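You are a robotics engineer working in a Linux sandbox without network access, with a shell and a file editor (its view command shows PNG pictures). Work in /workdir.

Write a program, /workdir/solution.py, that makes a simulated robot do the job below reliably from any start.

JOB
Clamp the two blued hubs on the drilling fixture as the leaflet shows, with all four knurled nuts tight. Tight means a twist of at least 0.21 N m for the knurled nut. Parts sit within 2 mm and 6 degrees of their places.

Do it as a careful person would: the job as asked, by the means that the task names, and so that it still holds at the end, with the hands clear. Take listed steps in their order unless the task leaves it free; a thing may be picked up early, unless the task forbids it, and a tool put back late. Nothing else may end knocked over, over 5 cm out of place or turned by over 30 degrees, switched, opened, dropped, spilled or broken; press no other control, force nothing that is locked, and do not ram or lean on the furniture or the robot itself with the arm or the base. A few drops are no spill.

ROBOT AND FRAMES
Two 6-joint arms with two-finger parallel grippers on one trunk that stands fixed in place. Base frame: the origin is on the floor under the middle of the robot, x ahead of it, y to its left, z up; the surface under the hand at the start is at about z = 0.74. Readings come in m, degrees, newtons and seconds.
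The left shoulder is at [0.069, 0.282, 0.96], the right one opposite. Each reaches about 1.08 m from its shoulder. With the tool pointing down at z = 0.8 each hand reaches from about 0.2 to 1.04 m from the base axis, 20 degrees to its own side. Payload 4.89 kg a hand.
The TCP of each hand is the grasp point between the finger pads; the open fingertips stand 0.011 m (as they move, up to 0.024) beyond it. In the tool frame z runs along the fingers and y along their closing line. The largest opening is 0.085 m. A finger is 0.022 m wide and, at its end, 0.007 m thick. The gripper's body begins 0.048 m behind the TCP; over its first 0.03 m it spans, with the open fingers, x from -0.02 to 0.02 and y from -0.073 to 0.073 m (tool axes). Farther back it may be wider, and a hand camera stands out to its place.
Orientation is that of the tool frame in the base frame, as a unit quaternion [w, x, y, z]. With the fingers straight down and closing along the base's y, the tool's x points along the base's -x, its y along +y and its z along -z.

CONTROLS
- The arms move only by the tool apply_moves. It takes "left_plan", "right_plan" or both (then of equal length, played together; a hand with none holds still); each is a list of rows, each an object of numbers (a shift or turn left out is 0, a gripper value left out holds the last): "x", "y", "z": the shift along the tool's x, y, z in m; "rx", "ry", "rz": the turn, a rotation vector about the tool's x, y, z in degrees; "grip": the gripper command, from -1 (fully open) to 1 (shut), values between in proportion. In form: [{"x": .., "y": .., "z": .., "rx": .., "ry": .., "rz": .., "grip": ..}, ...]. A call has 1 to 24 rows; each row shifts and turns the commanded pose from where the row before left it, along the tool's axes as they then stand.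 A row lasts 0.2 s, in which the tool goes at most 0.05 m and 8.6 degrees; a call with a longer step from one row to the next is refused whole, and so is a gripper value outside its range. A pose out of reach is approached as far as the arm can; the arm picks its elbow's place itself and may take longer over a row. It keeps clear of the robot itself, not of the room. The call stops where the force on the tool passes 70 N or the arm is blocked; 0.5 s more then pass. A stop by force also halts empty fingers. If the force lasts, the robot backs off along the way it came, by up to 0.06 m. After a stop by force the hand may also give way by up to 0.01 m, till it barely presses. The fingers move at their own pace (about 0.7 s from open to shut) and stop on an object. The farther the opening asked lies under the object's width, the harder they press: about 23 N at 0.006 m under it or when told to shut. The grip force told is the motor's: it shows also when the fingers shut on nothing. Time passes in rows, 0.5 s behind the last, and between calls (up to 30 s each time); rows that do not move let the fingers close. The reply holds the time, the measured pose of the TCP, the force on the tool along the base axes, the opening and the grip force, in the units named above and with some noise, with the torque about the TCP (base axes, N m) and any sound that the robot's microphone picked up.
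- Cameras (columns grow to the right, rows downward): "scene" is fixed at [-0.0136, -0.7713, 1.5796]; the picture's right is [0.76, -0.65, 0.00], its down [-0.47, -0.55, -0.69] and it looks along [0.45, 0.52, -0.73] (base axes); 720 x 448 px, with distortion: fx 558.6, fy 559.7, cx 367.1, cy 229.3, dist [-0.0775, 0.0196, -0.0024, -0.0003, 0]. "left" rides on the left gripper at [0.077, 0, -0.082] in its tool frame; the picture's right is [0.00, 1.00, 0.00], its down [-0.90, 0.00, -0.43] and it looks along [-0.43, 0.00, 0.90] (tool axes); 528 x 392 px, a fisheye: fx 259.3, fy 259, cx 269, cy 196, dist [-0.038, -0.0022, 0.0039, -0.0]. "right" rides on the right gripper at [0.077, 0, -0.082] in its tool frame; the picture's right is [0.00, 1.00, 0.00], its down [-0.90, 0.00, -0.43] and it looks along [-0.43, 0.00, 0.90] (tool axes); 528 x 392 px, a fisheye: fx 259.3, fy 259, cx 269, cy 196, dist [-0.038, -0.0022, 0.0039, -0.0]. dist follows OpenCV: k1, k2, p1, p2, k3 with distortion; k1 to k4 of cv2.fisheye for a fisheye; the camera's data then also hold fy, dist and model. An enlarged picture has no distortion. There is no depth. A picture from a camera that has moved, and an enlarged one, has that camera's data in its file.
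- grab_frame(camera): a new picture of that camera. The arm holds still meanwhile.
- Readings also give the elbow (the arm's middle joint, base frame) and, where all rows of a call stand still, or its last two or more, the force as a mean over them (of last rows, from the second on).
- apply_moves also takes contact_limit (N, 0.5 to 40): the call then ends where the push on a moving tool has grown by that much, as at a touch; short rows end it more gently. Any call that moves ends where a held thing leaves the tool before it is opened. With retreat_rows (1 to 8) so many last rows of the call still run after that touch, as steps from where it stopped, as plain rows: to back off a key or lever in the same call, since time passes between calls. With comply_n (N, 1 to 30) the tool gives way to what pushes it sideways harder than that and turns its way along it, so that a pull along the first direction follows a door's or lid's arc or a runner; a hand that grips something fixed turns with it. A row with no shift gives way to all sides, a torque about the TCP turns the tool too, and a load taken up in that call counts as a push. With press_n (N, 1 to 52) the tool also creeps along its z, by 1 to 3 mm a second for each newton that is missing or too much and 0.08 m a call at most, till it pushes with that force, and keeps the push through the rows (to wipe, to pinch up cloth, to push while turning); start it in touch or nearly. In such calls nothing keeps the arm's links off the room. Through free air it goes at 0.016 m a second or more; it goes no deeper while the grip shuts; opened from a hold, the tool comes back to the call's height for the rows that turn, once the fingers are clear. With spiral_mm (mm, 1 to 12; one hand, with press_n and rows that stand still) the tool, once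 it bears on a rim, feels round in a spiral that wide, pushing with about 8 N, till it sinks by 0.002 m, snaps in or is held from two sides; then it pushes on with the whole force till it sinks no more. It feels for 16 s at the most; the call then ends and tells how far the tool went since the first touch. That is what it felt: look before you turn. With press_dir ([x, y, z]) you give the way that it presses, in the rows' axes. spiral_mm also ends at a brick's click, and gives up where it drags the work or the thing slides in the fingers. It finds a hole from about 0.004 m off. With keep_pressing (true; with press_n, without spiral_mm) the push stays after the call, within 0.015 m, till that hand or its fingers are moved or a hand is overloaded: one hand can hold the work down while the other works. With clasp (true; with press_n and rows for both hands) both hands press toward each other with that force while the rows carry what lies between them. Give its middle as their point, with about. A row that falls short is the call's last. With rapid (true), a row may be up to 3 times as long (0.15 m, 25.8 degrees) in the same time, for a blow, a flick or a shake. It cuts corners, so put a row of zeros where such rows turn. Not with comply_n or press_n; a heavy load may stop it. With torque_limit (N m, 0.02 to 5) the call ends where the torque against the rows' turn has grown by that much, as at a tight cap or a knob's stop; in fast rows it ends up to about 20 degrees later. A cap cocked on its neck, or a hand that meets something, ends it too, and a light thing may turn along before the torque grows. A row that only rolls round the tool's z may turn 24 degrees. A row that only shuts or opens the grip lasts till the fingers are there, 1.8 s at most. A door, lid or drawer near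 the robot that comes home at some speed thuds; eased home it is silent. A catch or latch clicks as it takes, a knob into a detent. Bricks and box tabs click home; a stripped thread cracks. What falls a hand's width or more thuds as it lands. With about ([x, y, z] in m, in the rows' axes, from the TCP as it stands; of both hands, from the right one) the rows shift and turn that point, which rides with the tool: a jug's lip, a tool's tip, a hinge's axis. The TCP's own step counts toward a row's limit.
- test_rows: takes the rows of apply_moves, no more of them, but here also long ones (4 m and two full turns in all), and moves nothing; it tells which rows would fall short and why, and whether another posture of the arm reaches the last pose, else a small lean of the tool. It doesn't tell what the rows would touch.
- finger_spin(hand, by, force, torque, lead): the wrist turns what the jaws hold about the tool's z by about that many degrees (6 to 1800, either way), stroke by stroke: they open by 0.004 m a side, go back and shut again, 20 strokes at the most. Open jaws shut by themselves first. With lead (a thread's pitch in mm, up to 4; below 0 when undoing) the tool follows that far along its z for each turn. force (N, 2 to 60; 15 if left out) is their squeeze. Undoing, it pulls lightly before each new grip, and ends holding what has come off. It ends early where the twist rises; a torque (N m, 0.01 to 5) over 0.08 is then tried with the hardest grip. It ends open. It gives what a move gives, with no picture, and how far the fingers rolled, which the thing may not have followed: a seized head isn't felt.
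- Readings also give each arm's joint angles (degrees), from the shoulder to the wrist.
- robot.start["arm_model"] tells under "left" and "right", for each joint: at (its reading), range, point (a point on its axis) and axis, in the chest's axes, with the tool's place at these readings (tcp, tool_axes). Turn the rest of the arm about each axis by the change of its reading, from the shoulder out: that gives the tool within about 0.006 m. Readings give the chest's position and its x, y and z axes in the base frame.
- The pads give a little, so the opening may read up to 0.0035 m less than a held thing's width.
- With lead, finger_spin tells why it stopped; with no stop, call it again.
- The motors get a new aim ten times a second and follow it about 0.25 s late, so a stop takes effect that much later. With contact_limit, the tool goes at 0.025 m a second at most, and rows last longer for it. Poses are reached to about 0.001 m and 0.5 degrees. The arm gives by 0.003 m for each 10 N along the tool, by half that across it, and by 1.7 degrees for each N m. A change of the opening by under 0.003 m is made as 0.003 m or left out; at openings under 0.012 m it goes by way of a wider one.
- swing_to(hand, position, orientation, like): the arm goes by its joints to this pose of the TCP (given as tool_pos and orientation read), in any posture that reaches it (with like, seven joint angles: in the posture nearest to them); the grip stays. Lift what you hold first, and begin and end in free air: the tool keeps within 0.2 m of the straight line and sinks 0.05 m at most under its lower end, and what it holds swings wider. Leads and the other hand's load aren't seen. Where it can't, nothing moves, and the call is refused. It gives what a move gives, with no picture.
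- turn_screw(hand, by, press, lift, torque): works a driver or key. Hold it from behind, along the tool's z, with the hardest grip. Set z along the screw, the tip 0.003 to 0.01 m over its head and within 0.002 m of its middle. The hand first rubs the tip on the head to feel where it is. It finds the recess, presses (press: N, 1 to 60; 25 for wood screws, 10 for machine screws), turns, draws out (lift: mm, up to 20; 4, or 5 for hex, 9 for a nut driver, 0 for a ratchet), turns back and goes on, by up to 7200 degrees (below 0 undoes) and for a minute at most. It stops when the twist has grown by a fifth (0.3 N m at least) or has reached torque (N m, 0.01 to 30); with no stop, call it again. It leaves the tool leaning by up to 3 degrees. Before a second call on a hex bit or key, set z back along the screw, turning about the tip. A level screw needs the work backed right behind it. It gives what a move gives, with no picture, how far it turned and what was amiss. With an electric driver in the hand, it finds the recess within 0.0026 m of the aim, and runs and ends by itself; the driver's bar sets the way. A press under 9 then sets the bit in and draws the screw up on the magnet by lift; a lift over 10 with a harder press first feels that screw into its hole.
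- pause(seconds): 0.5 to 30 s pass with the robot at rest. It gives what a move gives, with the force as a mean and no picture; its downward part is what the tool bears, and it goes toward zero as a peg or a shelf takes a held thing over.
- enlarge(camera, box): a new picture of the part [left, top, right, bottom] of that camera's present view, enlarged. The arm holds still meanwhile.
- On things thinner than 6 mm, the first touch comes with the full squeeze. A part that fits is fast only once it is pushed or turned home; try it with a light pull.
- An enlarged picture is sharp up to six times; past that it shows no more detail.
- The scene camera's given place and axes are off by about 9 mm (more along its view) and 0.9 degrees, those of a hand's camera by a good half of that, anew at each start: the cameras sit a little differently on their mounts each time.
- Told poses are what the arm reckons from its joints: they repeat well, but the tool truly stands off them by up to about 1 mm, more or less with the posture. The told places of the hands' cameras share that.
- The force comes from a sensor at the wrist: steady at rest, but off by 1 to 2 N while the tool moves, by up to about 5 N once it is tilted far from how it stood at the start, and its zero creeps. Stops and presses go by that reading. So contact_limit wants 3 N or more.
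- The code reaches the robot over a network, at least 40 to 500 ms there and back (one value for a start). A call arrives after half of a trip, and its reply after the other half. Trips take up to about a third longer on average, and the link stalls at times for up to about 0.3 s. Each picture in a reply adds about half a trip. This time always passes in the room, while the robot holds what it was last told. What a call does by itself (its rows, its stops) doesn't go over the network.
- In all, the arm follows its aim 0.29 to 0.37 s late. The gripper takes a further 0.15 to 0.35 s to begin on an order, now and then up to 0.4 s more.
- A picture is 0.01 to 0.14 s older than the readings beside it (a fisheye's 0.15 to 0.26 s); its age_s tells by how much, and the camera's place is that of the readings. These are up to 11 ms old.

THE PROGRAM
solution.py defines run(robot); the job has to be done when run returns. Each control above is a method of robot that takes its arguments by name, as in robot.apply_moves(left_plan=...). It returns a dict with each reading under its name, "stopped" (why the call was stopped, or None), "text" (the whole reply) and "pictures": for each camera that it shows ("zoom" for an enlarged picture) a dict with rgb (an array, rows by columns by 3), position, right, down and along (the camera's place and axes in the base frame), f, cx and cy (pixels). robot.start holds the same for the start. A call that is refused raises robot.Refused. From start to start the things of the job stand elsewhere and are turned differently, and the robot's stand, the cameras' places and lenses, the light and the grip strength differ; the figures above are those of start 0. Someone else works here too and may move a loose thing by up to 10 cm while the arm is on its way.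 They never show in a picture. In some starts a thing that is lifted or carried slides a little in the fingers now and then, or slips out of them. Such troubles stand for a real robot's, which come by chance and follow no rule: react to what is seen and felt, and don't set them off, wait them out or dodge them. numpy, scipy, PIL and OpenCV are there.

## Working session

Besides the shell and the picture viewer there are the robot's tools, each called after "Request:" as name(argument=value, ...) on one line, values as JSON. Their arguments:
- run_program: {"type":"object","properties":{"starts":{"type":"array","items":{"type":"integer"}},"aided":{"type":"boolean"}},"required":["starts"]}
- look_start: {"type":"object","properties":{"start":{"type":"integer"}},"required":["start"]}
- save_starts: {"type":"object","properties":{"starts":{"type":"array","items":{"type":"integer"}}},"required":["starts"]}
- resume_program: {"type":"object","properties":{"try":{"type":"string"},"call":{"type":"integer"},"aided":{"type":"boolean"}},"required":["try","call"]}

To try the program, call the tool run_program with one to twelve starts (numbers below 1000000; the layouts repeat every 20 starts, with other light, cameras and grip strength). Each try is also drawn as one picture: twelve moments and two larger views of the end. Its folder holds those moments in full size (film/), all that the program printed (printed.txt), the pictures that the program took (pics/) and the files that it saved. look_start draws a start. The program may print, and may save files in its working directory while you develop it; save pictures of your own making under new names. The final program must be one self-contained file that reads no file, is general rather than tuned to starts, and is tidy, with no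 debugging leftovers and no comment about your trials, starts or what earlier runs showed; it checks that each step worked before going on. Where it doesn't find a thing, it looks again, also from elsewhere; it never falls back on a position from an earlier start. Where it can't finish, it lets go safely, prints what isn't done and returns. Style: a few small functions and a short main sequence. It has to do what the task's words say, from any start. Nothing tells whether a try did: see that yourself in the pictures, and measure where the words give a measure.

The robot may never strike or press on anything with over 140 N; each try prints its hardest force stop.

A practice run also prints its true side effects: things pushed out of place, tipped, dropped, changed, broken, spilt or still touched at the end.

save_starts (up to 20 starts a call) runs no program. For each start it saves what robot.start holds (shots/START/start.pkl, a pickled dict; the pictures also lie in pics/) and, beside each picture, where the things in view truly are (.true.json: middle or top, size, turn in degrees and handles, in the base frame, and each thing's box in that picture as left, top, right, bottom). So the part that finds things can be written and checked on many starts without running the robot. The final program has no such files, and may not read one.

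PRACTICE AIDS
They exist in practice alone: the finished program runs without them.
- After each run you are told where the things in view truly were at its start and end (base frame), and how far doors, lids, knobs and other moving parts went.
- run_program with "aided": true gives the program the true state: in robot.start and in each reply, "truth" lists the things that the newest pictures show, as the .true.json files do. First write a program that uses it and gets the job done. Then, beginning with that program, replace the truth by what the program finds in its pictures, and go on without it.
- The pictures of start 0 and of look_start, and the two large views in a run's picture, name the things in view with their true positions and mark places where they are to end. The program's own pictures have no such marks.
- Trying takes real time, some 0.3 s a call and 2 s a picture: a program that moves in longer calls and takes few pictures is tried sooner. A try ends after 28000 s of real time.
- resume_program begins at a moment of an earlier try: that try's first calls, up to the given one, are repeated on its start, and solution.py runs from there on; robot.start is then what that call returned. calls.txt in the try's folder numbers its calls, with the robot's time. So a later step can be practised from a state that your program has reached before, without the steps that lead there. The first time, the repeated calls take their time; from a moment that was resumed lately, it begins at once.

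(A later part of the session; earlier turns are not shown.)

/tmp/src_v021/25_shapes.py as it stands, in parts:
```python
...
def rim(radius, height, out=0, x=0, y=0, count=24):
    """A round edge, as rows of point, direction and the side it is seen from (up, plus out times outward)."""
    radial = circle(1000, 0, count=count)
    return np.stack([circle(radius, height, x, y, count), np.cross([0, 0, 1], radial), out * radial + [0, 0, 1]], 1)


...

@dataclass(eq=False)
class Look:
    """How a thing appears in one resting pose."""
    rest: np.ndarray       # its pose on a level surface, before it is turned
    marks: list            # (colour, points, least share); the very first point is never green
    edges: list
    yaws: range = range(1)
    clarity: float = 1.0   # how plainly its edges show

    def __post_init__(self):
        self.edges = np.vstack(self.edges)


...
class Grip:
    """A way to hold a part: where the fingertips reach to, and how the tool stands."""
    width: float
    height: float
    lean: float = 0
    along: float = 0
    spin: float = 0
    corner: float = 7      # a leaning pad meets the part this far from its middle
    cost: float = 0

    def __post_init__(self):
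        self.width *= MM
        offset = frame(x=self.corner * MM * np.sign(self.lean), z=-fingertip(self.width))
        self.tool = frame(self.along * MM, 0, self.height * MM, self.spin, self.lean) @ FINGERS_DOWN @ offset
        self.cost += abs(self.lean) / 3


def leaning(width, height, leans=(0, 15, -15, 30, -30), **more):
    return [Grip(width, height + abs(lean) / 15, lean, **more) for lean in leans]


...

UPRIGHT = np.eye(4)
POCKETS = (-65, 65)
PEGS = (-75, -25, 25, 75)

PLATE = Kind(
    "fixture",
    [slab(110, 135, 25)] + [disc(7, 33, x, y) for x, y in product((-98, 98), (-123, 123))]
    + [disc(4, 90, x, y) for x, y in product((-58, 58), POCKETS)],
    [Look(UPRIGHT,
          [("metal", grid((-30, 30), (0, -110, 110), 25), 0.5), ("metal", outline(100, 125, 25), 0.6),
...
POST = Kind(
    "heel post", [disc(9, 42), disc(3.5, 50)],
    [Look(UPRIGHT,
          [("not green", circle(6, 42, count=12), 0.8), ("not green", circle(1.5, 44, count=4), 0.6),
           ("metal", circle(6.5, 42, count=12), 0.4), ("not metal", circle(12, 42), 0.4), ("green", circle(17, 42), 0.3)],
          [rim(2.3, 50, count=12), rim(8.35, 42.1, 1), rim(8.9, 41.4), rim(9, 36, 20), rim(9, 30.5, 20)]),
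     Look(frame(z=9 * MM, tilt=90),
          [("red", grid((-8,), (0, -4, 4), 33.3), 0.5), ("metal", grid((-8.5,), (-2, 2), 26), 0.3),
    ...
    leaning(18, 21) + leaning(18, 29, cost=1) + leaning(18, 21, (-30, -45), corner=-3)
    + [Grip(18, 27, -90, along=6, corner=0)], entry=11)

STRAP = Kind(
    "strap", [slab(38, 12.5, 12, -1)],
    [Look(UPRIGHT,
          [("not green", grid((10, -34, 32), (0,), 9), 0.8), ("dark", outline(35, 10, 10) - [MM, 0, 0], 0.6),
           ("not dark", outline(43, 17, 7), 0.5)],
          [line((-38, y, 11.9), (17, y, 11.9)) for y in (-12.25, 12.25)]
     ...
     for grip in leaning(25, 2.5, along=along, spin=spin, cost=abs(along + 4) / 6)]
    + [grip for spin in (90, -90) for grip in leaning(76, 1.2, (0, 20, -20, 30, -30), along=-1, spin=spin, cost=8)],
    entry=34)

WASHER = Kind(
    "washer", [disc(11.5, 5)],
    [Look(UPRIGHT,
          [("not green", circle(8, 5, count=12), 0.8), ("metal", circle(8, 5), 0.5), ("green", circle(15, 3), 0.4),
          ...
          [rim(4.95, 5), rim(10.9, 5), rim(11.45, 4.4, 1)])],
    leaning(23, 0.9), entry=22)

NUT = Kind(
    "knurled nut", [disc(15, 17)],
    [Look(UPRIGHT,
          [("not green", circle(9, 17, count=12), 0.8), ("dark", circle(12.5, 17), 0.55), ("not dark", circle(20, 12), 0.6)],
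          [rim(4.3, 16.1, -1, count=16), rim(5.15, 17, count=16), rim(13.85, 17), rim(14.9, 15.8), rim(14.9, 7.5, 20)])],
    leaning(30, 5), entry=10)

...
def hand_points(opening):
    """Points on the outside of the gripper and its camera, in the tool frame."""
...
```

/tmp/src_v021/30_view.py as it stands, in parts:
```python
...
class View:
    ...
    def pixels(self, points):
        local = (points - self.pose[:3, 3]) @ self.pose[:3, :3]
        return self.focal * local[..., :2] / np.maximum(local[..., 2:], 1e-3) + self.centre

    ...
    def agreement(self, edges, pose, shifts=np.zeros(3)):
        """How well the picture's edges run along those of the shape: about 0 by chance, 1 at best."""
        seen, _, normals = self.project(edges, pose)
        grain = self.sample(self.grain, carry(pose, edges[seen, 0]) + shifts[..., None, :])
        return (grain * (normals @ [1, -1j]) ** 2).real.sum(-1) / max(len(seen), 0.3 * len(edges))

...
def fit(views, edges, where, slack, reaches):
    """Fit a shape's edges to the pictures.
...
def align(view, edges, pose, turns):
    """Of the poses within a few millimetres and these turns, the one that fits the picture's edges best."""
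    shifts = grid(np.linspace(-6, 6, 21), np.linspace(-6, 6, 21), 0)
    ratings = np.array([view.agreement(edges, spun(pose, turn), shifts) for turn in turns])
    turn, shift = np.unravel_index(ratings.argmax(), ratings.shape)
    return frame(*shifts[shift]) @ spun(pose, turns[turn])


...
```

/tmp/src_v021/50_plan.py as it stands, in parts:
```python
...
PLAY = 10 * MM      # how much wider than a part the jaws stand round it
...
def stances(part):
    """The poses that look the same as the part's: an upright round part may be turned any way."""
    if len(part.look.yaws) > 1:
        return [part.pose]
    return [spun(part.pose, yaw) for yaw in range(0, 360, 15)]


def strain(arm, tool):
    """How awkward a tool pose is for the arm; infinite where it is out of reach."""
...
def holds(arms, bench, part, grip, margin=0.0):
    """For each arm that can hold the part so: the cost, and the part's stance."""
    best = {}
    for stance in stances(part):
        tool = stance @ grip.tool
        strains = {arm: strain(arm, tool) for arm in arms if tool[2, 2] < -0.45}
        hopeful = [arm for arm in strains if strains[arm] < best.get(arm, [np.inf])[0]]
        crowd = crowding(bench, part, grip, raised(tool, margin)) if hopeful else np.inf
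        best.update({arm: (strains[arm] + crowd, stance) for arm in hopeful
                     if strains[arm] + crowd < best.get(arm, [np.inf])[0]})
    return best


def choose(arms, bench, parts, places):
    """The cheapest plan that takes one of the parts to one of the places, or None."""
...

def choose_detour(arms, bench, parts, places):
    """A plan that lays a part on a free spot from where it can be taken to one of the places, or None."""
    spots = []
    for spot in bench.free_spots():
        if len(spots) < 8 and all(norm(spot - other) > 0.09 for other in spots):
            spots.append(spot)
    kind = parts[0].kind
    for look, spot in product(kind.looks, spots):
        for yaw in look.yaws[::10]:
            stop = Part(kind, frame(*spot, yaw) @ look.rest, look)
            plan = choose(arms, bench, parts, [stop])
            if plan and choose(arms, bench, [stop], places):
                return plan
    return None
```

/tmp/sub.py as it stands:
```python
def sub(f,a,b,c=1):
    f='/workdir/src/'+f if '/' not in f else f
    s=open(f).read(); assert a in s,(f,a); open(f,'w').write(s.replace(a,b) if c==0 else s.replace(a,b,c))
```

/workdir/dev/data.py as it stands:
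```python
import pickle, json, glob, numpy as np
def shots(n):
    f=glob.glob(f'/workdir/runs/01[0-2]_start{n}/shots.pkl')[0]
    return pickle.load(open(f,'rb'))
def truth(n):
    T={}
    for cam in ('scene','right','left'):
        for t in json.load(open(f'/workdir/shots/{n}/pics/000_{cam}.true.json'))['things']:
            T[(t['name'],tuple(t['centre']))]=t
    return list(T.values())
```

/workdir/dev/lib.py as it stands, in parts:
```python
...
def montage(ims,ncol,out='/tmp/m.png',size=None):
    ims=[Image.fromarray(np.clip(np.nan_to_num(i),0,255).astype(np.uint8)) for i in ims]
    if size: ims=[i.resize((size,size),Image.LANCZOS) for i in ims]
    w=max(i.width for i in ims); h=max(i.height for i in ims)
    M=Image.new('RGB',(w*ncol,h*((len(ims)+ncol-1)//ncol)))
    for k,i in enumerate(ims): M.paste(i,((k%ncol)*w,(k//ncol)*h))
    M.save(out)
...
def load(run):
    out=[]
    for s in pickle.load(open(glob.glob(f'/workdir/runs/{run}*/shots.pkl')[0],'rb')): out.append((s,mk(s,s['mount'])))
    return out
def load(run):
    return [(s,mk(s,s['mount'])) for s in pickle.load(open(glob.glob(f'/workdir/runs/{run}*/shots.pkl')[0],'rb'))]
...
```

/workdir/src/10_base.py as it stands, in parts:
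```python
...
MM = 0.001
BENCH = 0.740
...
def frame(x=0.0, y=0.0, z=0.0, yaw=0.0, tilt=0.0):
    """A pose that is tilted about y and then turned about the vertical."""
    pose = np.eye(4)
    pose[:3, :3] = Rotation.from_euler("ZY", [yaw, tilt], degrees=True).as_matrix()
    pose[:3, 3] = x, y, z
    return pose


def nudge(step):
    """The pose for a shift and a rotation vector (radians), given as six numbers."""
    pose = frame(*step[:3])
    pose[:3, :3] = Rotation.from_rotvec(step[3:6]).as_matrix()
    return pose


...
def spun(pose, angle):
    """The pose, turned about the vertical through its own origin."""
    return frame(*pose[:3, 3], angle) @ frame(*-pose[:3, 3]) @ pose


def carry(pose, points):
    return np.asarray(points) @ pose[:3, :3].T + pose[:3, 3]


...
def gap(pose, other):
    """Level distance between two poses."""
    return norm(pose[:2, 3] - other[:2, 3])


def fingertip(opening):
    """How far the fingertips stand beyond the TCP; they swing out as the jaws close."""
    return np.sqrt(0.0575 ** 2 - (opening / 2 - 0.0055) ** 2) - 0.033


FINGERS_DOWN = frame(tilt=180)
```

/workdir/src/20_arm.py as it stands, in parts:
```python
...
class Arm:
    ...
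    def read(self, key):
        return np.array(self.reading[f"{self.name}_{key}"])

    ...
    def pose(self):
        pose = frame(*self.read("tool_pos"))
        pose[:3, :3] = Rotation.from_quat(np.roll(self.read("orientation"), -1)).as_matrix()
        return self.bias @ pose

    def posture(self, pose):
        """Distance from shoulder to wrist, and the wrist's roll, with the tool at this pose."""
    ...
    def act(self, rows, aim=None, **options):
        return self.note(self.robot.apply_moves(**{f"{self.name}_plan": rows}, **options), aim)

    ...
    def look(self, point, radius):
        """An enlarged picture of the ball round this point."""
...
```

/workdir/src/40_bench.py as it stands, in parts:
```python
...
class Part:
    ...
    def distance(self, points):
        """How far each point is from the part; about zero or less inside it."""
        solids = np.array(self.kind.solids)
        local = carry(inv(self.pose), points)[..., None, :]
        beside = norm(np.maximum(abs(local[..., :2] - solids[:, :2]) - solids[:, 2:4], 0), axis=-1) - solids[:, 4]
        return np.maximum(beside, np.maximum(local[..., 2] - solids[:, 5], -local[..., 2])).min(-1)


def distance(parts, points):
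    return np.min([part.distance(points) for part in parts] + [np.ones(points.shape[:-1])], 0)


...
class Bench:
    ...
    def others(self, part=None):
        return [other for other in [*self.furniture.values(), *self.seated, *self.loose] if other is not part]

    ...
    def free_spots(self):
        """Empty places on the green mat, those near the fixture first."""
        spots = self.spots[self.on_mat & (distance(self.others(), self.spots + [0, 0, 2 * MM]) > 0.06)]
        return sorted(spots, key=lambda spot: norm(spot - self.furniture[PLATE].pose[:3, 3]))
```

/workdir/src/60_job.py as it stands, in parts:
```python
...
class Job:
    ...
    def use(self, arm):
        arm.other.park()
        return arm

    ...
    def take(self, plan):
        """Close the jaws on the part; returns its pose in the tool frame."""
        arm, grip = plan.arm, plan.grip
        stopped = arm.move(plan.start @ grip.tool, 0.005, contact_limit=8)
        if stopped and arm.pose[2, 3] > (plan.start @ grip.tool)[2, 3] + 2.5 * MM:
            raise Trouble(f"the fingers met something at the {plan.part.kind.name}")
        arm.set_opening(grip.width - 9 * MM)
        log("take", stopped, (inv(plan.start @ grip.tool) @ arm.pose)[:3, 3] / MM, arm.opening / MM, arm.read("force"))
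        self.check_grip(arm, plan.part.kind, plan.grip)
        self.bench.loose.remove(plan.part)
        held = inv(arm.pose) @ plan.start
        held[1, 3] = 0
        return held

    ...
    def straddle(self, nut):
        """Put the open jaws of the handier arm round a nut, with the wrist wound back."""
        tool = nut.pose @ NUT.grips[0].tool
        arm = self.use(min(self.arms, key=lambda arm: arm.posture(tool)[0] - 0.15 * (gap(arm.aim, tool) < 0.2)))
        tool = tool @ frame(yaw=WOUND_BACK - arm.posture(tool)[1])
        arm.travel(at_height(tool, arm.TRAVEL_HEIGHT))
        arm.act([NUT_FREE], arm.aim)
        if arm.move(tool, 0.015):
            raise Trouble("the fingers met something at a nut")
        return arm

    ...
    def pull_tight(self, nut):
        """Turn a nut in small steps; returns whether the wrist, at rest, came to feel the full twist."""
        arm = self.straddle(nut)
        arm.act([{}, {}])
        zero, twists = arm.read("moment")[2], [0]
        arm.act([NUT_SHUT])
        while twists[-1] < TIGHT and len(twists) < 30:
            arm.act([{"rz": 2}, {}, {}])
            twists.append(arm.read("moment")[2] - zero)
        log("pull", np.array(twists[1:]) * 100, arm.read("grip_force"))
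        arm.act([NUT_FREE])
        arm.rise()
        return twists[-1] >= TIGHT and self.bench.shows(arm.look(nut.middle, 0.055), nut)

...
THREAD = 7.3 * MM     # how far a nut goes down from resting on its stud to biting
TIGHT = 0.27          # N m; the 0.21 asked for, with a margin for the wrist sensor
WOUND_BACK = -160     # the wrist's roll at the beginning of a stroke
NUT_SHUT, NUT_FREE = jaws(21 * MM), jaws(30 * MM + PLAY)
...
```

```bash
cd /workdir; cat dev/lib.py; cat /tmp/sub.py; cat /tmp/setup.py; cat /tmp/dry.py; cat dev/sum.sh; ls runs | tail -20
```

```text
import glob, sys, time
sys.path.insert(0,'/workdir/dev')
from data import *
from PIL import Image
exec(''.join(open(f).read() for f in sorted(glob.glob('/workdir/src/*.py'))))
np.set_printoptions(precision=3,suppress=True,linewidth=200)
def mk(s,mount=np.eye(4)): return View(s,s['tool'],s.get("opening",0.085),mount,s.get("bias",np.eye(4)))
def montage(ims,ncol,out='/tmp/m.png',size=None):
    ims=[Image.fromarray(np.clip(np.nan_to_num(i),0,255).astype(np.uint8)) for i in ims]
    if size: ims=[i.resize((size,size),Image.LANCZOS) for i in ims]
    w=max(i.width for i in ims); h=max(i.height for i in ims)
    M=Image.new('RGB',(w*ncol,h*((len(ims)+ncol-1)//ncol)))
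    for k,i in enumerate(ims): M.paste(i,((k%ncol)*w,(k//ncol)*h))
    M.save(out)
def draw(v,edges,pose,img=None,col=(255,0,0)):
    img=v.rgb.copy() if img is None else img
    for p in v.project(edges,pose)[1]: cv2.circle(img,(int(round(p[0])),int(round(p[1]))),1,col,-1)
    return img
def ortho(v,c,z,half,res):
    t=np.arange(-half,half,res); X,Y=np.meshgrid(c[0]-t,c[1]-t,indexing='ij')
    p=v.pixels(np.dstack([X,Y,np.full_like(X,z)])).astype(np.float32)
    return cv2.remap(v.rgb,p[...,0],p[...,1],cv2.INTER_LINEAR)
CAL=pickle.load(open('/workdir/dev/cal.pkl','rb'))
def views(n): return [(s,mk(s,CAL[n,s['hand']][1])) for s in shots(n)]
def load(run):
    out=[]
    for s in pickle.load(open(glob.glob(f'/workdir/runs/{run}*/shots.pkl')[0],'rb')): out.append((s,mk(s,s['mount'])))
    return out
def load(run):
    return [(s,mk(s,s['mount'])) for s in pickle.load(open(glob.glob(f'/workdir/runs/{run}*/shots.pkl')[0],'rb'))]
class Fake:
    def __init__(s,n=0): s.start=pickle.load(open(f'/workdir/shots/{n}/start.pkl','rb'))
def sub(f,a,b,c=1):
    f='/workdir/src/'+f if '/' not in f else f
    s=open(f).read(); assert a in s,(f,a); open(f,'w').write(s.replace(a,b) if c==0 else s.replace(a,b,c))

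def resumed(robot, right, left):
    robot.start.setdefault("arm_model", {n: {"point": [[0.06, s * 0.42, 0.0]]} for n, s in (("left", 1), ("right", -1))})
    robot.start["pictures"] = {n: robot.grab_frame(camera=n)["pictures"][n] for n in ("left", "right")}
    job = Job(robot)
    P = [frame(x * MM, y * MM, BENCH, a) for x, y, a in (right, left)]
    job.bench.furniture[PLATE] = Part(PLATE, P[0]); job.arms[1].bias = P[0] @ inv(P[1]); job.arms[1].aim = job.arms[1].pose
    return job
exec(open('/workdir/dev/lib.py').read())
Arm.can_follow=lambda *a: True
def log(*a): pass
ims=[]
for n in map(int,sys.argv[1:]):
    t0=time.time()
    J=Job(Fake(n)); B=J.bench; B.furniture[PLATE]=Part(PLATE,CAL[n,'right'][0])
    V=[v for s,v in views(n) if s['tag']=='survey']; A=[v for s,v in views(n)]
    B.find_furniture(BLOCK,V),B.find_furniture(LEAFLET,A[:1]+V)
    if LEAFLET in B.furniture:
        for a in J.arms: a.fence=B.furniture[LEAFLET].pose
    for v in V: B.update(v)
    G=grid(np.arange(1000,200,-2),np.arange(600,-600,-2),742); im=np.repeat(np.where(distance(B.others(),G)<=0,90,255).reshape(400,600,1),3,2).astype(np.uint8)
    px=lambda p:(int((0.6-p[1])*500),int((1-p[0])*500))
    out=[]; tw=0; rows=0; ms=0; mt=0; mc=1; mr=0
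    for kind,x,h in STEPS:
        places=J.places(kind,x,h)
        while places and B.at_hand(kind):
            parts=B.at_hand(kind)
            plan=choose(J.arms,B,parts,places) or choose_detour(J.arms,B,parts,places)
            if not plan: out.append(f'NOWAY {kind.name} {[p.pose[:2,3].round(3).tolist() for p in parts]}'); B.seated+=places; break
            B.loose.remove(plan.part); final=plan.place in places
            arm=plan.arm; arm.aim=plan.start@plan.grip.tool; held=inv(plan.grip.tool); t1=time.time()
            W=carrying_way(arm,B,plan,held); tw+=time.time()-t1; rows+=len(W)
            R=np.array([list(r.values()) for r in arm.rows(W)]); ms=max(ms,norm(R[:,:3],axis=1).max()); mt=max(mt,norm(R[:,3:],axis=1).max())
            mr=max(mr,max(abs(arm.posture(p)[1]) for p in W))
            for p in W[4:]: mc=min(mc,B.clearance(carry(p,hand_points(plan.grip.width))))
            for a,b in zip(W,W[1:]):
                z=((b@held)[2,3]-BENCH); cv2.line(im,px((a@held)[:2,3]),px((b@held)[:2,3]),(0,160,0) if z<.04 else (255,150,0) if z<.08 else (255,0,0),1)
            (B.seated if final else B.loose).append(plan.place)
            if final: places.remove(plan.place)
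            plan.arm.aim=plan.goal@plan.grip.tool
            if not final or plan.cost>24: out.append(f"{'' if final else 'DETOUR '}{kind.name} {plan.arm.name[0]} c{plan.cost:.0f} l{plan.grip.lean} w{plan.grip.width*1e3:.0f} {plan.part.pose[:2,3].round(2)}")
    ims.append(im)
    print(n,LEAFLET in B.furniture,round(time.time()-t0),f'way {tw:.0f}s rows {rows} step {ms:.3f} turn {mt:.1f} clear {mc:.3f} roll {mr:.0f}',*out,sep=' | ',flush=True)
montage(ims,2)
#!/bin/bash
# brief log: troubles, spirals, pulls
for d in /workdir/runs/$1*; do echo "== $(basename $d) $(grep -c spiral $d/log.txt) spirals, rundown $(grep rundown $d/log.txt | awk '{printf "%s/%d ",$4,$5}') pulls $(grep pull $d/log.txt | sed -e 's/.*\[//' -e 's/\].*//' | awk '{printf "%d:%d ",NF,$NF}') $(tail -1 $d/log.txt | awk '{printf "t=%s real=%d MB=%d",$1,$4,$8}') $(grep explored $d/log.txt | cut -d' ' -f4-) $(tail -1 $d/printed.txt | cut -c1-90)"; grep -E -B${2:-0} 'TROUBLE|  at |Traceback|False$|no leaflet|hunt' $d/log.txt | grep -v '^--' | sed -e "s/{'stopped': 'stopped in row 2.*'the .* tool went since the first touch'://" -e "s/, 'pictures': {}}//" -e 's/; the commanded pose is now the measured one//' -e 's/the [a-z]* arm did not get to its place//' | cut -c1-${3:-170}; done
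022_start41
022_start42
023_start42
024_start42
025_start100
025_start101
025_start102
025_start103
025_start104
025_start105
025_start106
025_start107
025_start108
025_start109
025_start110
025_start111
026_start104
026_start106
027_start106
028_start106
```

```bash
cd /workdir; cp -r src /tmp/src_025; cat > /tmp/e.py <<'EOF'
exec(open('/tmp/sub.py').read())
# ---- nuts
sub('60_job.py','''        arm = self.use(min(self.arms, key=lambda arm: arm.posture(tool)[0] - 0.15 * (gap(arm.aim, tool) < 0.2)))
        tool = tool @ frame(yaw=WOUND_BACK - arm.posture(tool)[1])
''','''        tools = {arm: tool @ frame(yaw=WOUND_BACK - arm.posture(tool)[1]) for arm in self.arms}
        arm = min(tools, key=lambda arm: strain(arm, tools[arm]) + arm.posture(tool)[0] - (gap(arm.aim, tool) < 0.2))
        tool = tools[self.use(arm)]
''')
sub('60_job.py','''        arm.act([NUT_SHUT])
        while twists[-1] < TIGHT and len(twists) < 30:
            arm.act([{"rz": 2}, {}, {}])
''','''        arm.act([NUT_SHUT] + [{"rz": 8}] * 15, torque_limit=0.4)
        while twists[-1] < TIGHT and len(twists) < 40:
            arm.act([{"rz": 3}, {}, {}])
''')
sub('60_job.py','TIGHT = 0.27 ','TIGHT = 0.24 ')
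# ---- grips
sub('25_shapes.py','''    corner: float = 7      # a leaning pad meets the part this far from its middle
    cost: float = 0

    def __post_init__(self):
        self.width *= MM
        offset = frame(x=self.corner * MM * np.sign(self.lean), z=-fingertip(self.width))
        self.tool = frame(self.along * MM, 0, self.height * MM, self.spin, self.lean) @ FINGERS_DOWN @ offset
''','''    aside: float = 0       # a shift across the closing line
    corner: float = 7      # a leaning pad meets the part this far from its middle
    cost: float = 0
    rest: np.ndarray = field(default_factory=frame)    # how the part lies when these figures hold

    def __post_init__(self):
        self.width *= MM
        tips = frame(self.along * MM, 0, self.height * MM, self.spin) @ frame(self.aside * MM, tilt=self.lean)
        offset = frame(x=self.corner * MM * np.sign(self.lean), z=-fingertip(self.width))
        self.tool = inv(self.rest) @ tips @ FINGERS_DOWN @ offset
''')
sub('25_shapes.py','''@dataclass(eq=False)
class Kind:''','''def tipping(width, height, asides, **more):
    """Grips that lean so far that the part can be set down a quarter turn further."""
    return [Grip(width, height, lean, aside=aside, corner=corner, cost=20, **more)
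            for lean, corner, aside in zip((55, -35), (7, 5), asides)]


@dataclass(eq=False)
class Kind:''')
sub('25_shapes.py','''UPRIGHT = np.eye(4)
''','''UPRIGHT = np.eye(4)
POST_LYING = frame(z=9 * MM, tilt=90)
NUT_ON_RIM, NUT_INVERTED = frame(z=14.6 * MM, tilt=90), frame(z=17 * MM, tilt=180)
STRAP_ON_SIDE = [nudge([0, 0, 12.5 * MM, angle, 0, 0]) for angle in (np.pi / 2, -np.pi / 2)]
STRAP_INVERTED = nudge([0, 0, 12 * MM, np.pi, 0, 0])
''')
sub('25_shapes.py','Look(frame(z=9 * MM, tilt=90),','Look(POST_LYING,')
sub('25_shapes.py','''    + [Grip(18, 27, -90, along=6, corner=0)], entry=11)''','''    + [Grip(18, 3, along=along, cost=30 + abs(along - 27) / 3, rest=POST_LYING) for along in (27, 15, 38)]
    + [Grip(50, 3, 0, 25, 90, aside, cost=38 + abs(aside) / 2, rest=POST_LYING) for aside in (0, -6, 6)],
    entry=11)''')
sub('25_shapes.py','''along=-1, spin=spin, cost=8)],
''','''along=-1, spin=spin, cost=8)]
    + [grip for spin, (rest, height) in product((90, -90), ((UPRIGHT, 2.6), (STRAP_INVERTED, 5)))
       for grip in tipping(76, height, (0, -3), along=-1, spin=spin, rest=rest)]
    + [Grip(76, height, 0, -1, spin, cost=30, rest=rest) for spin in (90, -90)
       for rest, height in ((STRAP_INVERTED, 2.5), (STRAP_ON_SIDE[0], 10), (STRAP_ON_SIDE[1], 10))],
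''')
sub('25_shapes.py','''    leaning(23, 0.9), entry=22)''','''    leaning(23, 0.9) + leaning(23, 2, cost=6), entry=22)''')
sub('25_shapes.py','''    leaning(30, 5), entry=10)''','''    leaning(30, 5) + tipping(30, 4.6, (-2, 0)) + tipping(30, 4.6, (-2, 0), rest=NUT_INVERTED)
    + [Grip(30, 2, cost=30, rest=NUT_INVERTED), Grip(30, 7, along=12, cost=30, rest=NUT_ON_RIM)],
    entry=10)''')
sub('50_plan.py','''    """The poses that look the same as the part's: an upright round part may be turned any way."""
    if len(part.look.yaws) > 1:
        return [part.pose]
    return [spun(part.pose, yaw) for yaw in range(0, 360, 15)]''','''    """The poses that look the same as the part's: a round part may be turned any way about its axis."""
    return [part.pose @ frame(yaw=yaw) for yaw in range(0, 360, 360 if part.kind is STRAP else 15)]''')
sub('50_plan.py','''strains = {arm: strain(arm, tool) for arm in arms if tool[2, 2] < -0.45}''','''strains = {arm: strain(arm, tool) + 30 * abs(tool[2, 1]) for arm in arms if tool[2, 2] < -0.45}''')
sub('60_job.py','held[1, 3] = 0\n','held[1, 3] = inv(grip.tool)[1, 3]\n')
EOF
python3 /tmp/e.py; cat > /tmp/t.py <<'EOF'
exec(open('/workdir/dev/lib.py').read())
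for kind,rests in ((NUT,[UPRIGHT,NUT_ON_RIM,NUT_INVERTED]),(STRAP,[UPRIGHT,*STRAP_ON_SIDE,STRAP_INVERTED]),(POST,[UPRIGHT,POST_LYING])):
    for g in kind.grips:
        if g.cost<10: continue
        out=[]
        for r in rests:
            best=None
            for s in stances(Part(kind,r)):
                t=s@g.tool
                if t[2,2]<-0.45 and abs(t[2,1])<0.01:
                    z=carry(t,np.vstack([hand_points(g.width),hand_points(min(g.width+PLAY,.085))]))[:,2].min()/MM
                    best=max(best or (-99,0),(round(z,1),round(np.degrees(np.arcsin(t[2,0])))))
            out.append(best)
        print(kind.name,g.width,g.lean,g.spin,round(g.cost),out)
EOF
python3 /tmp/t.py | sed 's/np.float64//g'
```

```text
knurled nut 0.03 30 0 10 [((5.0), 30), ((-28.2), -60), None]
knurled nut 0.03 -30 0 10 [((5.0), -30), ((-1.0), 60), None]
knurled nut 0.03 55 0 38 [((1.3), 55), ((2.3), -35), None]
knurled nut 0.03 -35 0 32 [((1.2), -35), ((1.5), 55), None]
knurled nut 0.03 55 0 38 [None, ((2.3), -35), ((1.3), 55)]
knurled nut 0.03 -35 0 32 [None, ((1.5), 55), ((1.2), -35)]
knurled nut 0.03 0 0 30 [None, None, ((2.0), 0)]
knurled nut 0.03 0 0 30 [None, ((7.0), 0), None]
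strap 0.025 30 0 10 [((2.5), 30), None, None, None]
strap 0.025 -30 0 10 [((2.5), -30), None, None, None]
strap 0.025 30 180 10 [((2.5), 30), None, None, None]
strap 0.025 -30 180 10 [((2.5), -30), None, None, None]
strap 0.025 30 0 12 [((2.5), 30), None, None, None]
strap 0.025 -30 0 12 [((2.5), -30), None, None, None]
strap 0.025 30 180 12 [((2.5), 30), None, None, None]
strap 0.025 -30 180 12 [((2.5), -30), None, None, None]
strap 0.025 30 0 12 [((2.5), 30), None, None, None]
strap 0.025 -30 0 12 [((2.5), -30), None, None, None]
strap 0.025 30 180 12 [((2.5), 30), None, None, None]
strap 0.025 -30 180 12 [((2.5), -30), None, None, None]
strap 0.025 30 0 14 [((2.5), 30), None, None, None]
strap 0.025 -30 0 14 [((2.5), -30), None, None, None]
strap 0.025 30 180 14 [((2.5), 30), None, None, None]
strap 0.025 -30 180 14 [((2.5), -30), None, None, None]
strap 0.076 20 90 15 [((1.2), 20), None, None, None]
strap 0.076 -20 90 15 [((1.2), -20), None, None, None]
strap 0.076 30 90 18 [((1.2), 30), ((-34.9), -60), None, None]
strap 0.076 -30 90 18 [((1.2), -30), None, ((-3.1), 60), None]
strap 0.076 20 -90 15 [((1.2), 20), None, None, None]
strap 0.076 -20 -90 15 [((1.2), -20), None, None, None]
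strap 0.076 30 -90 18 [((1.2), 30), None, ((-34.9), -60), None]
strap 0.076 -30 -90 18 [((1.2), -30), ((-3.1), 60), None, None]
strap 0.076 55 90 38 [((-0.7), 55), ((2.2), -35), None, None]
strap 0.076 -35 90 32 [((-0.8), -35), None, ((2.4), 55), None]
strap 0.076 55 90 38 [None, None, ((2.2), -35), ((1.7), 55)]
strap 0.076 -35 90 32 [None, ((2.4), 55), None, ((1.6), -35)]
strap 0.076 55 -90 38 [((-0.7), 55), None, ((2.2), -35), None]
strap 0.076 -35 -90 32 [((-0.8), -35), ((2.4), 55), None, None]
strap 0.076 55 -90 38 [None, ((2.2), -35), None, ((1.7), 55)]
strap 0.076 -35 -90 32 [None, None, ((2.4), 55), ((1.6), -35)]
strap 0.076 0 90 30 [None, None, None, ((2.5), 0)]
strap 0.076 0 90 30 [None, ((10.0), 0), None, None]
strap 0.076 0 90 30 [None, None, ((10.0), 0), None]
strap 0.076 0 -90 30 [None, None, None, ((2.5), 0)]
strap 0.076 0 -90 30 [None, ((10.0), 0), None, None]
strap 0.076 0 -90 30 [None, None, ((10.0), 0), None]
heel post 0.018000000000000002 30 0 10 [((21.0), 30), ((-33.5), -60)]
heel post 0.018000000000000002 -30 0 10 [((21.0), -30), ((-6.6), 60)]
heel post 0.018000000000000002 30 0 11 [((29.0), 30), ((-33.5), -60)]
heel post 0.018000000000000002 -30 0 11 [((29.0), -30), ((-6.6), 60)]
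heel post 0.018000000000000002 -30 0 10 [((16.0), -30), ((2.1), 60)]
heel post 0.018000000000000002 -45 0 15 [((14.1), -45), ((3.3), 45)]
heel post 0.018000000000000002 0 0 30 [None, ((3.0), 0)]
heel post 0.018000000000000002 0 0 34 [None, ((3.0), 0)]
heel post 0.018000000000000002 0 0 34 [None, ((3.0), 0)]
heel post 0.05 0 90 38 [None, ((3.0), 0)]
heel post 0.05 0 90 41 [None, ((3.0), 0)]
heel post 0.05 0 90 41 [None, ((3.0), 0)]
```

```bash
cd /workdir; cat > /tmp/e.py <<'EOF'
exec(open('/tmp/sub.py').read())
sub('25_shapes.py','''    + [Grip(18, 3, along=along, cost=30 + abs(along - 27) / 3, rest=POST_LYING) for along in (27, 15, 38)]
    + [Grip(50, 3, 0, 25, 90, aside, cost=38 + abs(aside) / 2, rest=POST_LYING) for aside in (0, -6, 6)],
''','''    + [Grip(18, 3, 0, along, spin, cost=30 + abs(along - 27) / 3, rest=POST_LYING)
       for along, spin in product((27, 15, 38), (0, 180))]
    + [Grip(50, 3, 0, 25, spin, aside, cost=38 + abs(aside) / 2, rest=POST_LYING)
       for aside, spin in product((0, -6, 6), (90, -90))],
''')
sub('25_shapes.py','''Grip(30, 7, along=12, cost=30, rest=NUT_ON_RIM)],''','''*(Grip(30, 7, 0, 12, spin, cost=30, rest=NUT_ON_RIM) for spin in (0, 180))],''')
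s=open('src/50_plan.py').read()
s=s[:s.index('def choose_detour')]+'''def choose_detour(arms, bench, parts, places):
    """A plan that lays a part on a free spot, as the first of the fewest moves that bring it to a place, or None."""
    kind = parts[0].kind
    stops = [Part(kind, frame(*spot, yaw) @ look.rest, look)
             for spot in bench.free_spots() for look in kind.looks if look.steady for yaw in look.yaws[::10]]
    handles = {stop: {(arm, grip) for grip in kind.grips
                      for arm, (cost, _) in holds(arms, bench, stop, grip, 2 * MM).items() if cost < 6 or stop in places}
               for stop in stops + places}
    plan = None
    while places and not plan:
        onward = set().union(*map(handles.pop, places))
        places = [stop for stop in handles if handles[stop] & onward]
        plan = choose(arms, bench, parts, places)
    return plan
'''
open('src/50_plan.py','w').write(s)
sub('40_bench.py','''        """Empty places on the green mat, those near the fixture first."""
        spots = self.spots[self.on_mat & (distance(self.others(), self.spots + [0, 0, 2 * MM]) > 0.06)]
        return sorted(spots, key=lambda spot: norm(spot - self.furniture[PLATE].pose[:3, 3]))''','''        """A few empty places on the green mat, near the fixture and apart from each other."""
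        empty = self.spots[self.on_mat & (distance(self.others(), self.spots + [0, 0, 2 * MM]) > 0.06)]
        spots = []
        for spot in sorted(empty, key=lambda spot: norm(spot - self.furniture[PLATE].pose[:3, 3])):
            if len(spots) < 8 and all(norm(spot - other) > 0.09 for other in spots):
                spots.append(spot)
        return spots''')
sub('25_shapes.py','''    clarity: float = 1.0   # how plainly its edges show
''','''    clarity: float = 1.0   # how plainly its edges show
    steady: bool = True    # whether it may be set down so
''')
EOF
python3 /tmp/e.py; grep -n -A12 'knurled' runs/025_start102/log.txt | cut -c1-150 | sed -n 1,200p | grep -E 'TROUBLE|  at|around|look' | head -30
```

```text
61:344 #51   around ('knurled nut', [462.0, 158.0, 748.0], 0.83) ('washer', [540.0, 64.0, 768.0], 0.78) ('washer', [543.0, 114.0, 768.0], 0.75) ('heel
63-353 #53 look [0.0 0.2] [0.0 0.2] 0.00 0.83
71-388 #57 look [-0.2 0.5] [-0.2 0.5] 0.74 1.29
146-675 #93 look [0.0 0.1] [0.0 0.1] -0.00 0.70
155-793 #97 look [0.3 0.2] [0.3 0.2] 0.00 0.64
164-893 #101 look [0.5 -0.0] [0.5 -0.0] 0.00 0.68
166-893 #101   at [460.2 284.6 800.6] 20.90 0.00 from [476.9 314.0 740.0] the left arm did not get to its place (stopped in row 5 (left hand): the hel
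167-893 #101 TROUBLE the left arm did not get to its place (stopped in row 5 (left hand): the held thing left the tool; the commanded pose is now the 
168:910 #102   around ('knurled nut', [484.0, 354.0, 748.0], 0.87)
170-919 #104 look [-3.0 -0.8] [-3.0 -0.8] -0.00 0.38
171:919 #104 TROUBLE the knurled nut is not where it was
172:926 #105   around ('knurled nut', [484.0, 354.0, 748.0], 0.88)
174-940 #107 look [0.2 -0.1] [0.2 -0.1] 0.00 0.67
183-1042 #111 look [-1.8 -0.6] [-1.8 -0.6] -0.00 0.34
184:1042 #111 TROUBLE the knurled nut is not where it was
185:1050 #112   around ('knurled nut', [484.0, 354.0, 748.0], 0.86)
187-1061 #114 look [0.4 -4.8] [0.4 -4.8] -0.00 0.39
195:1091 #116 TROUBLE the knurled nut does not sit in its place
196-1108 #117   around
```

```bash
cd /workdir; cat > /tmp/t.py <<'EOF'
exec(open('/workdir/dev/lib.py').read())
S=load('025_start102')
ims=[]
for i in (101,102,103,104,110,113,91,92):
    s,v=S[i]
    c=np.array([.484,.354,.75]) if i>100 else s['point']
    p=v.pixels(c); r=int(0.026*v.focal/norm(c-v.pose[:3,3])); x,y=int(p[0]),int(p[1])
    im=v.rgb[max(0,y-r):y+r,max(0,x-r):x+r]
    print(i,s['tag'],im.shape,v.pose[:3,3]-c)
    if im.size: ims.append(np.clip(im*1.6,0,255))
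montage(ims,4,size=330)
EOF
python3 /tmp/t.py
```

```text
101 view_from (54, 54, 3) [-0.041 -0.068  0.36 ]
102 approach (120, 120, 3) [-0.072 -0.018  0.192]
103 approach (250, 250, 3) [-0.073 -0.018  0.114]
104 view_from (54, 54, 3) [-0.019  0.     0.36 ]
110 approach (242, 242, 3) [-0.052 -0.013  0.131]
113 approach (254, 254, 3) [ 0.023 -0.086  0.093]
91 approach (118, 118, 3) [-0.074  0.001  0.193]
92 approach (248, 248, 3) [-0.074  0.001  0.116]
```

View /tmp/m.png

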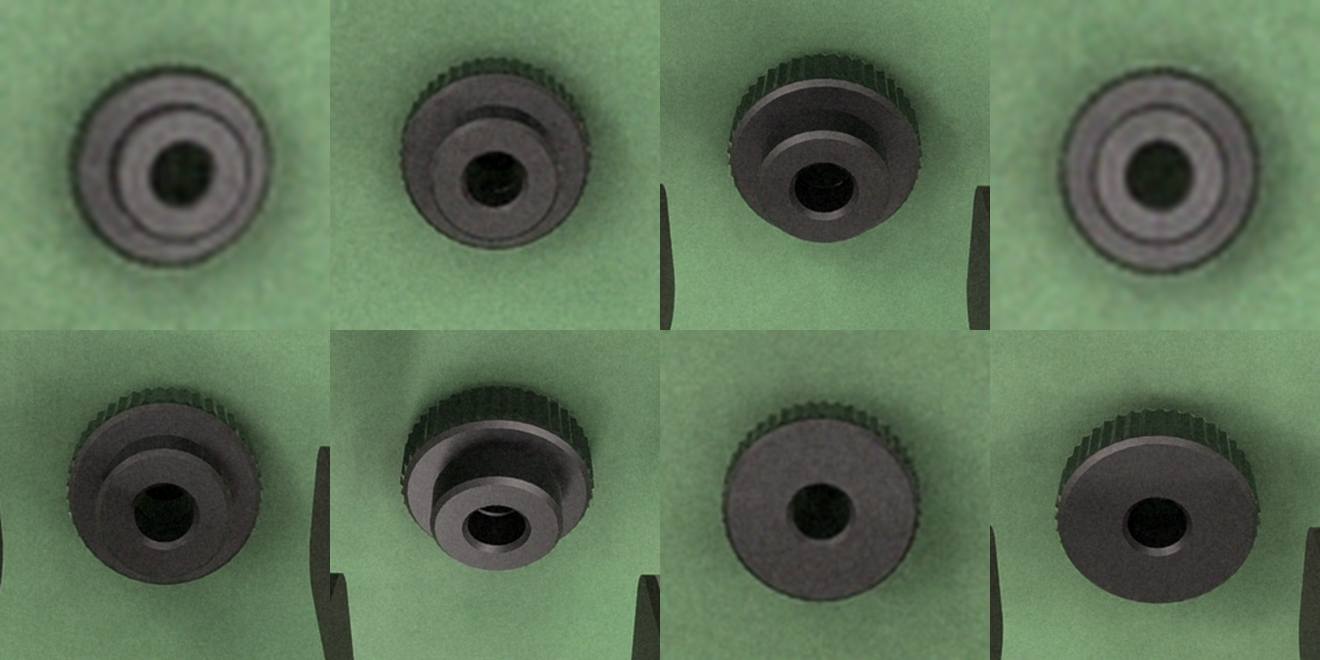

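```bash
cd /workdir; cat > /tmp/t.py <<'EOF'
exec(open('/workdir/dev/lib.py').read())
S=load('025_start102')
for grp in ((101,102,103,104),(110,),(113,)):
    V=[S[i][1] for i in grp]
    E=np.vstack([rim(4.3,16.1,-1),rim(5.15,17),rim(13.85,9.7),rim(14.9,1.2,20)])
    p=frame(.484,.354,BENCH)
    p=align(V[len(V)//2],E,p,[0]); n=fit(V,E,lambda n,_: frame(*n[:3])@p,[.003,.003,1e-3 if len(V)>1 else 1e-7],(1,.5,.3)); p=frame(*n)@p
    print(grp,p[:3,3]*1000,[v.agreement(E,p) for v in V])
    v=V[len(V)//2]
    for name,out,rs,zs in (('top',0,np.arange(7.5,10.6,.2),[17]),('cham',1,np.arange(8.5,10.6,.2),[16.2]),('junc',20,[9.5,9.8],np.arange(8,12,.25)),('head',0,[13.85],np.arange(8,12,.25)),('headc',1,[14.9],np.arange(7,11,.25))):
        r=[(round(v.agreement(rim(r,z,out,count=48),p),2),round(r,2),round(z,2)) for r in rs for z in zs]
        print(name,[tuple(map(float,x)) for x in sorted(r)[::-1][:5]])
EOF
python3 /tmp/t.py
```

```text
(101, 102, 103, 104) [483.853 353.601 740.342] [np.float64(0.8872931010198802), np.float64(0.7978188497896231), np.float64(0.6581684273975279), np.float64(0.8838975137195219)]
top [(0.55, 9.3, 17.0), (0.54, 9.1, 17.0), (0.52, 9.5, 17.0), (0.48, 10.1, 17.0), (0.46, 9.7, 17.0)]
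cham [(0.7, 10.1, 16.2), (0.67, 9.9, 16.2), (0.66, 10.3, 16.2), (0.57, 9.7, 16.2), (0.52, 10.5, 16.2)]
junc [(0.39, 9.8, 9.5), (0.38, 9.8, 9.25), (0.37, 9.8, 9.75), (0.36, 9.8, 9.0), (0.35, 9.8, 10.0)]
head [(0.65, 13.85, 10.5), (0.62, 13.85, 10.25), (0.6, 13.85, 10.75), (0.6, 13.85, 10.0), (0.57, 13.85, 11.0)]
headc [(0.78, 14.9, 9.0), (0.77, 14.9, 9.5), (0.77, 14.9, 9.25), (0.73, 14.9, 9.75), (0.72, 14.9, 8.75)]
(110,) [484.321 353.832 740.   ] [np.float64(0.524609384006415)]
top [(0.47, 10.5, 17.0), (0.47, 10.3, 17.0), (0.45, 10.1, 17.0), (0.36, 9.9, 17.0), (0.27, 9.5, 17.0)]
cham [(0.5, 10.1, 16.2), (0.46, 10.3, 16.2), (0.44, 9.9, 16.2), (0.33, 10.5, 16.2), (0.32, 9.7, 16.2)]
junc [(0.53, 9.8, 8.75), (0.52, 9.8, 9.0), (0.51, 9.8, 9.25), (0.5, 9.5, 8.25), (0.49, 9.8, 8.5)]
head [(0.48, 13.85, 11.5), (0.48, 13.85, 11.25), (0.47, 13.85, 11.75), (0.47, 13.85, 11.0), (0.45, 13.85, 10.75)]
headc [(0.71, 14.9, 9.5), (0.71, 14.9, 9.25), (0.71, 14.9, 9.0), (0.69, 14.9, 8.75), (0.67, 14.9, 9.75)]
(113,) [483.879 354.296 740.   ] [np.float64(0.776546759369482)]
top [(0.82, 9.3, 17.0), (0.8, 9.1, 17.0), (0.77, 9.5, 17.0), (0.69, 8.9, 17.0), (0.64, 9.7, 17.0)]
cham [(0.85, 10.1, 16.2), (0.84, 9.9, 16.2), (0.83, 10.3, 16.2), (0.75, 9.7, 16.2), (0.72, 10.5, 16.2)]
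junc [(0.43, 9.8, 8.0), (0.39, 9.8, 8.25), (0.39, 9.5, 8.0), (0.37, 9.8, 9.5), (0.37, 9.5, 8.25)]
head [(0.62, 13.85, 10.0), (0.62, 13.85, 9.75), (0.6, 13.85, 10.25), (0.59, 13.85, 9.5), (0.55, 13.85, 10.5)]
headc [(0.73, 14.9, 9.25), (0.71, 14.9, 9.5), (0.7, 14.9, 9.0), (0.63, 14.9, 8.75), (0.61, 14.9, 9.75)]
```

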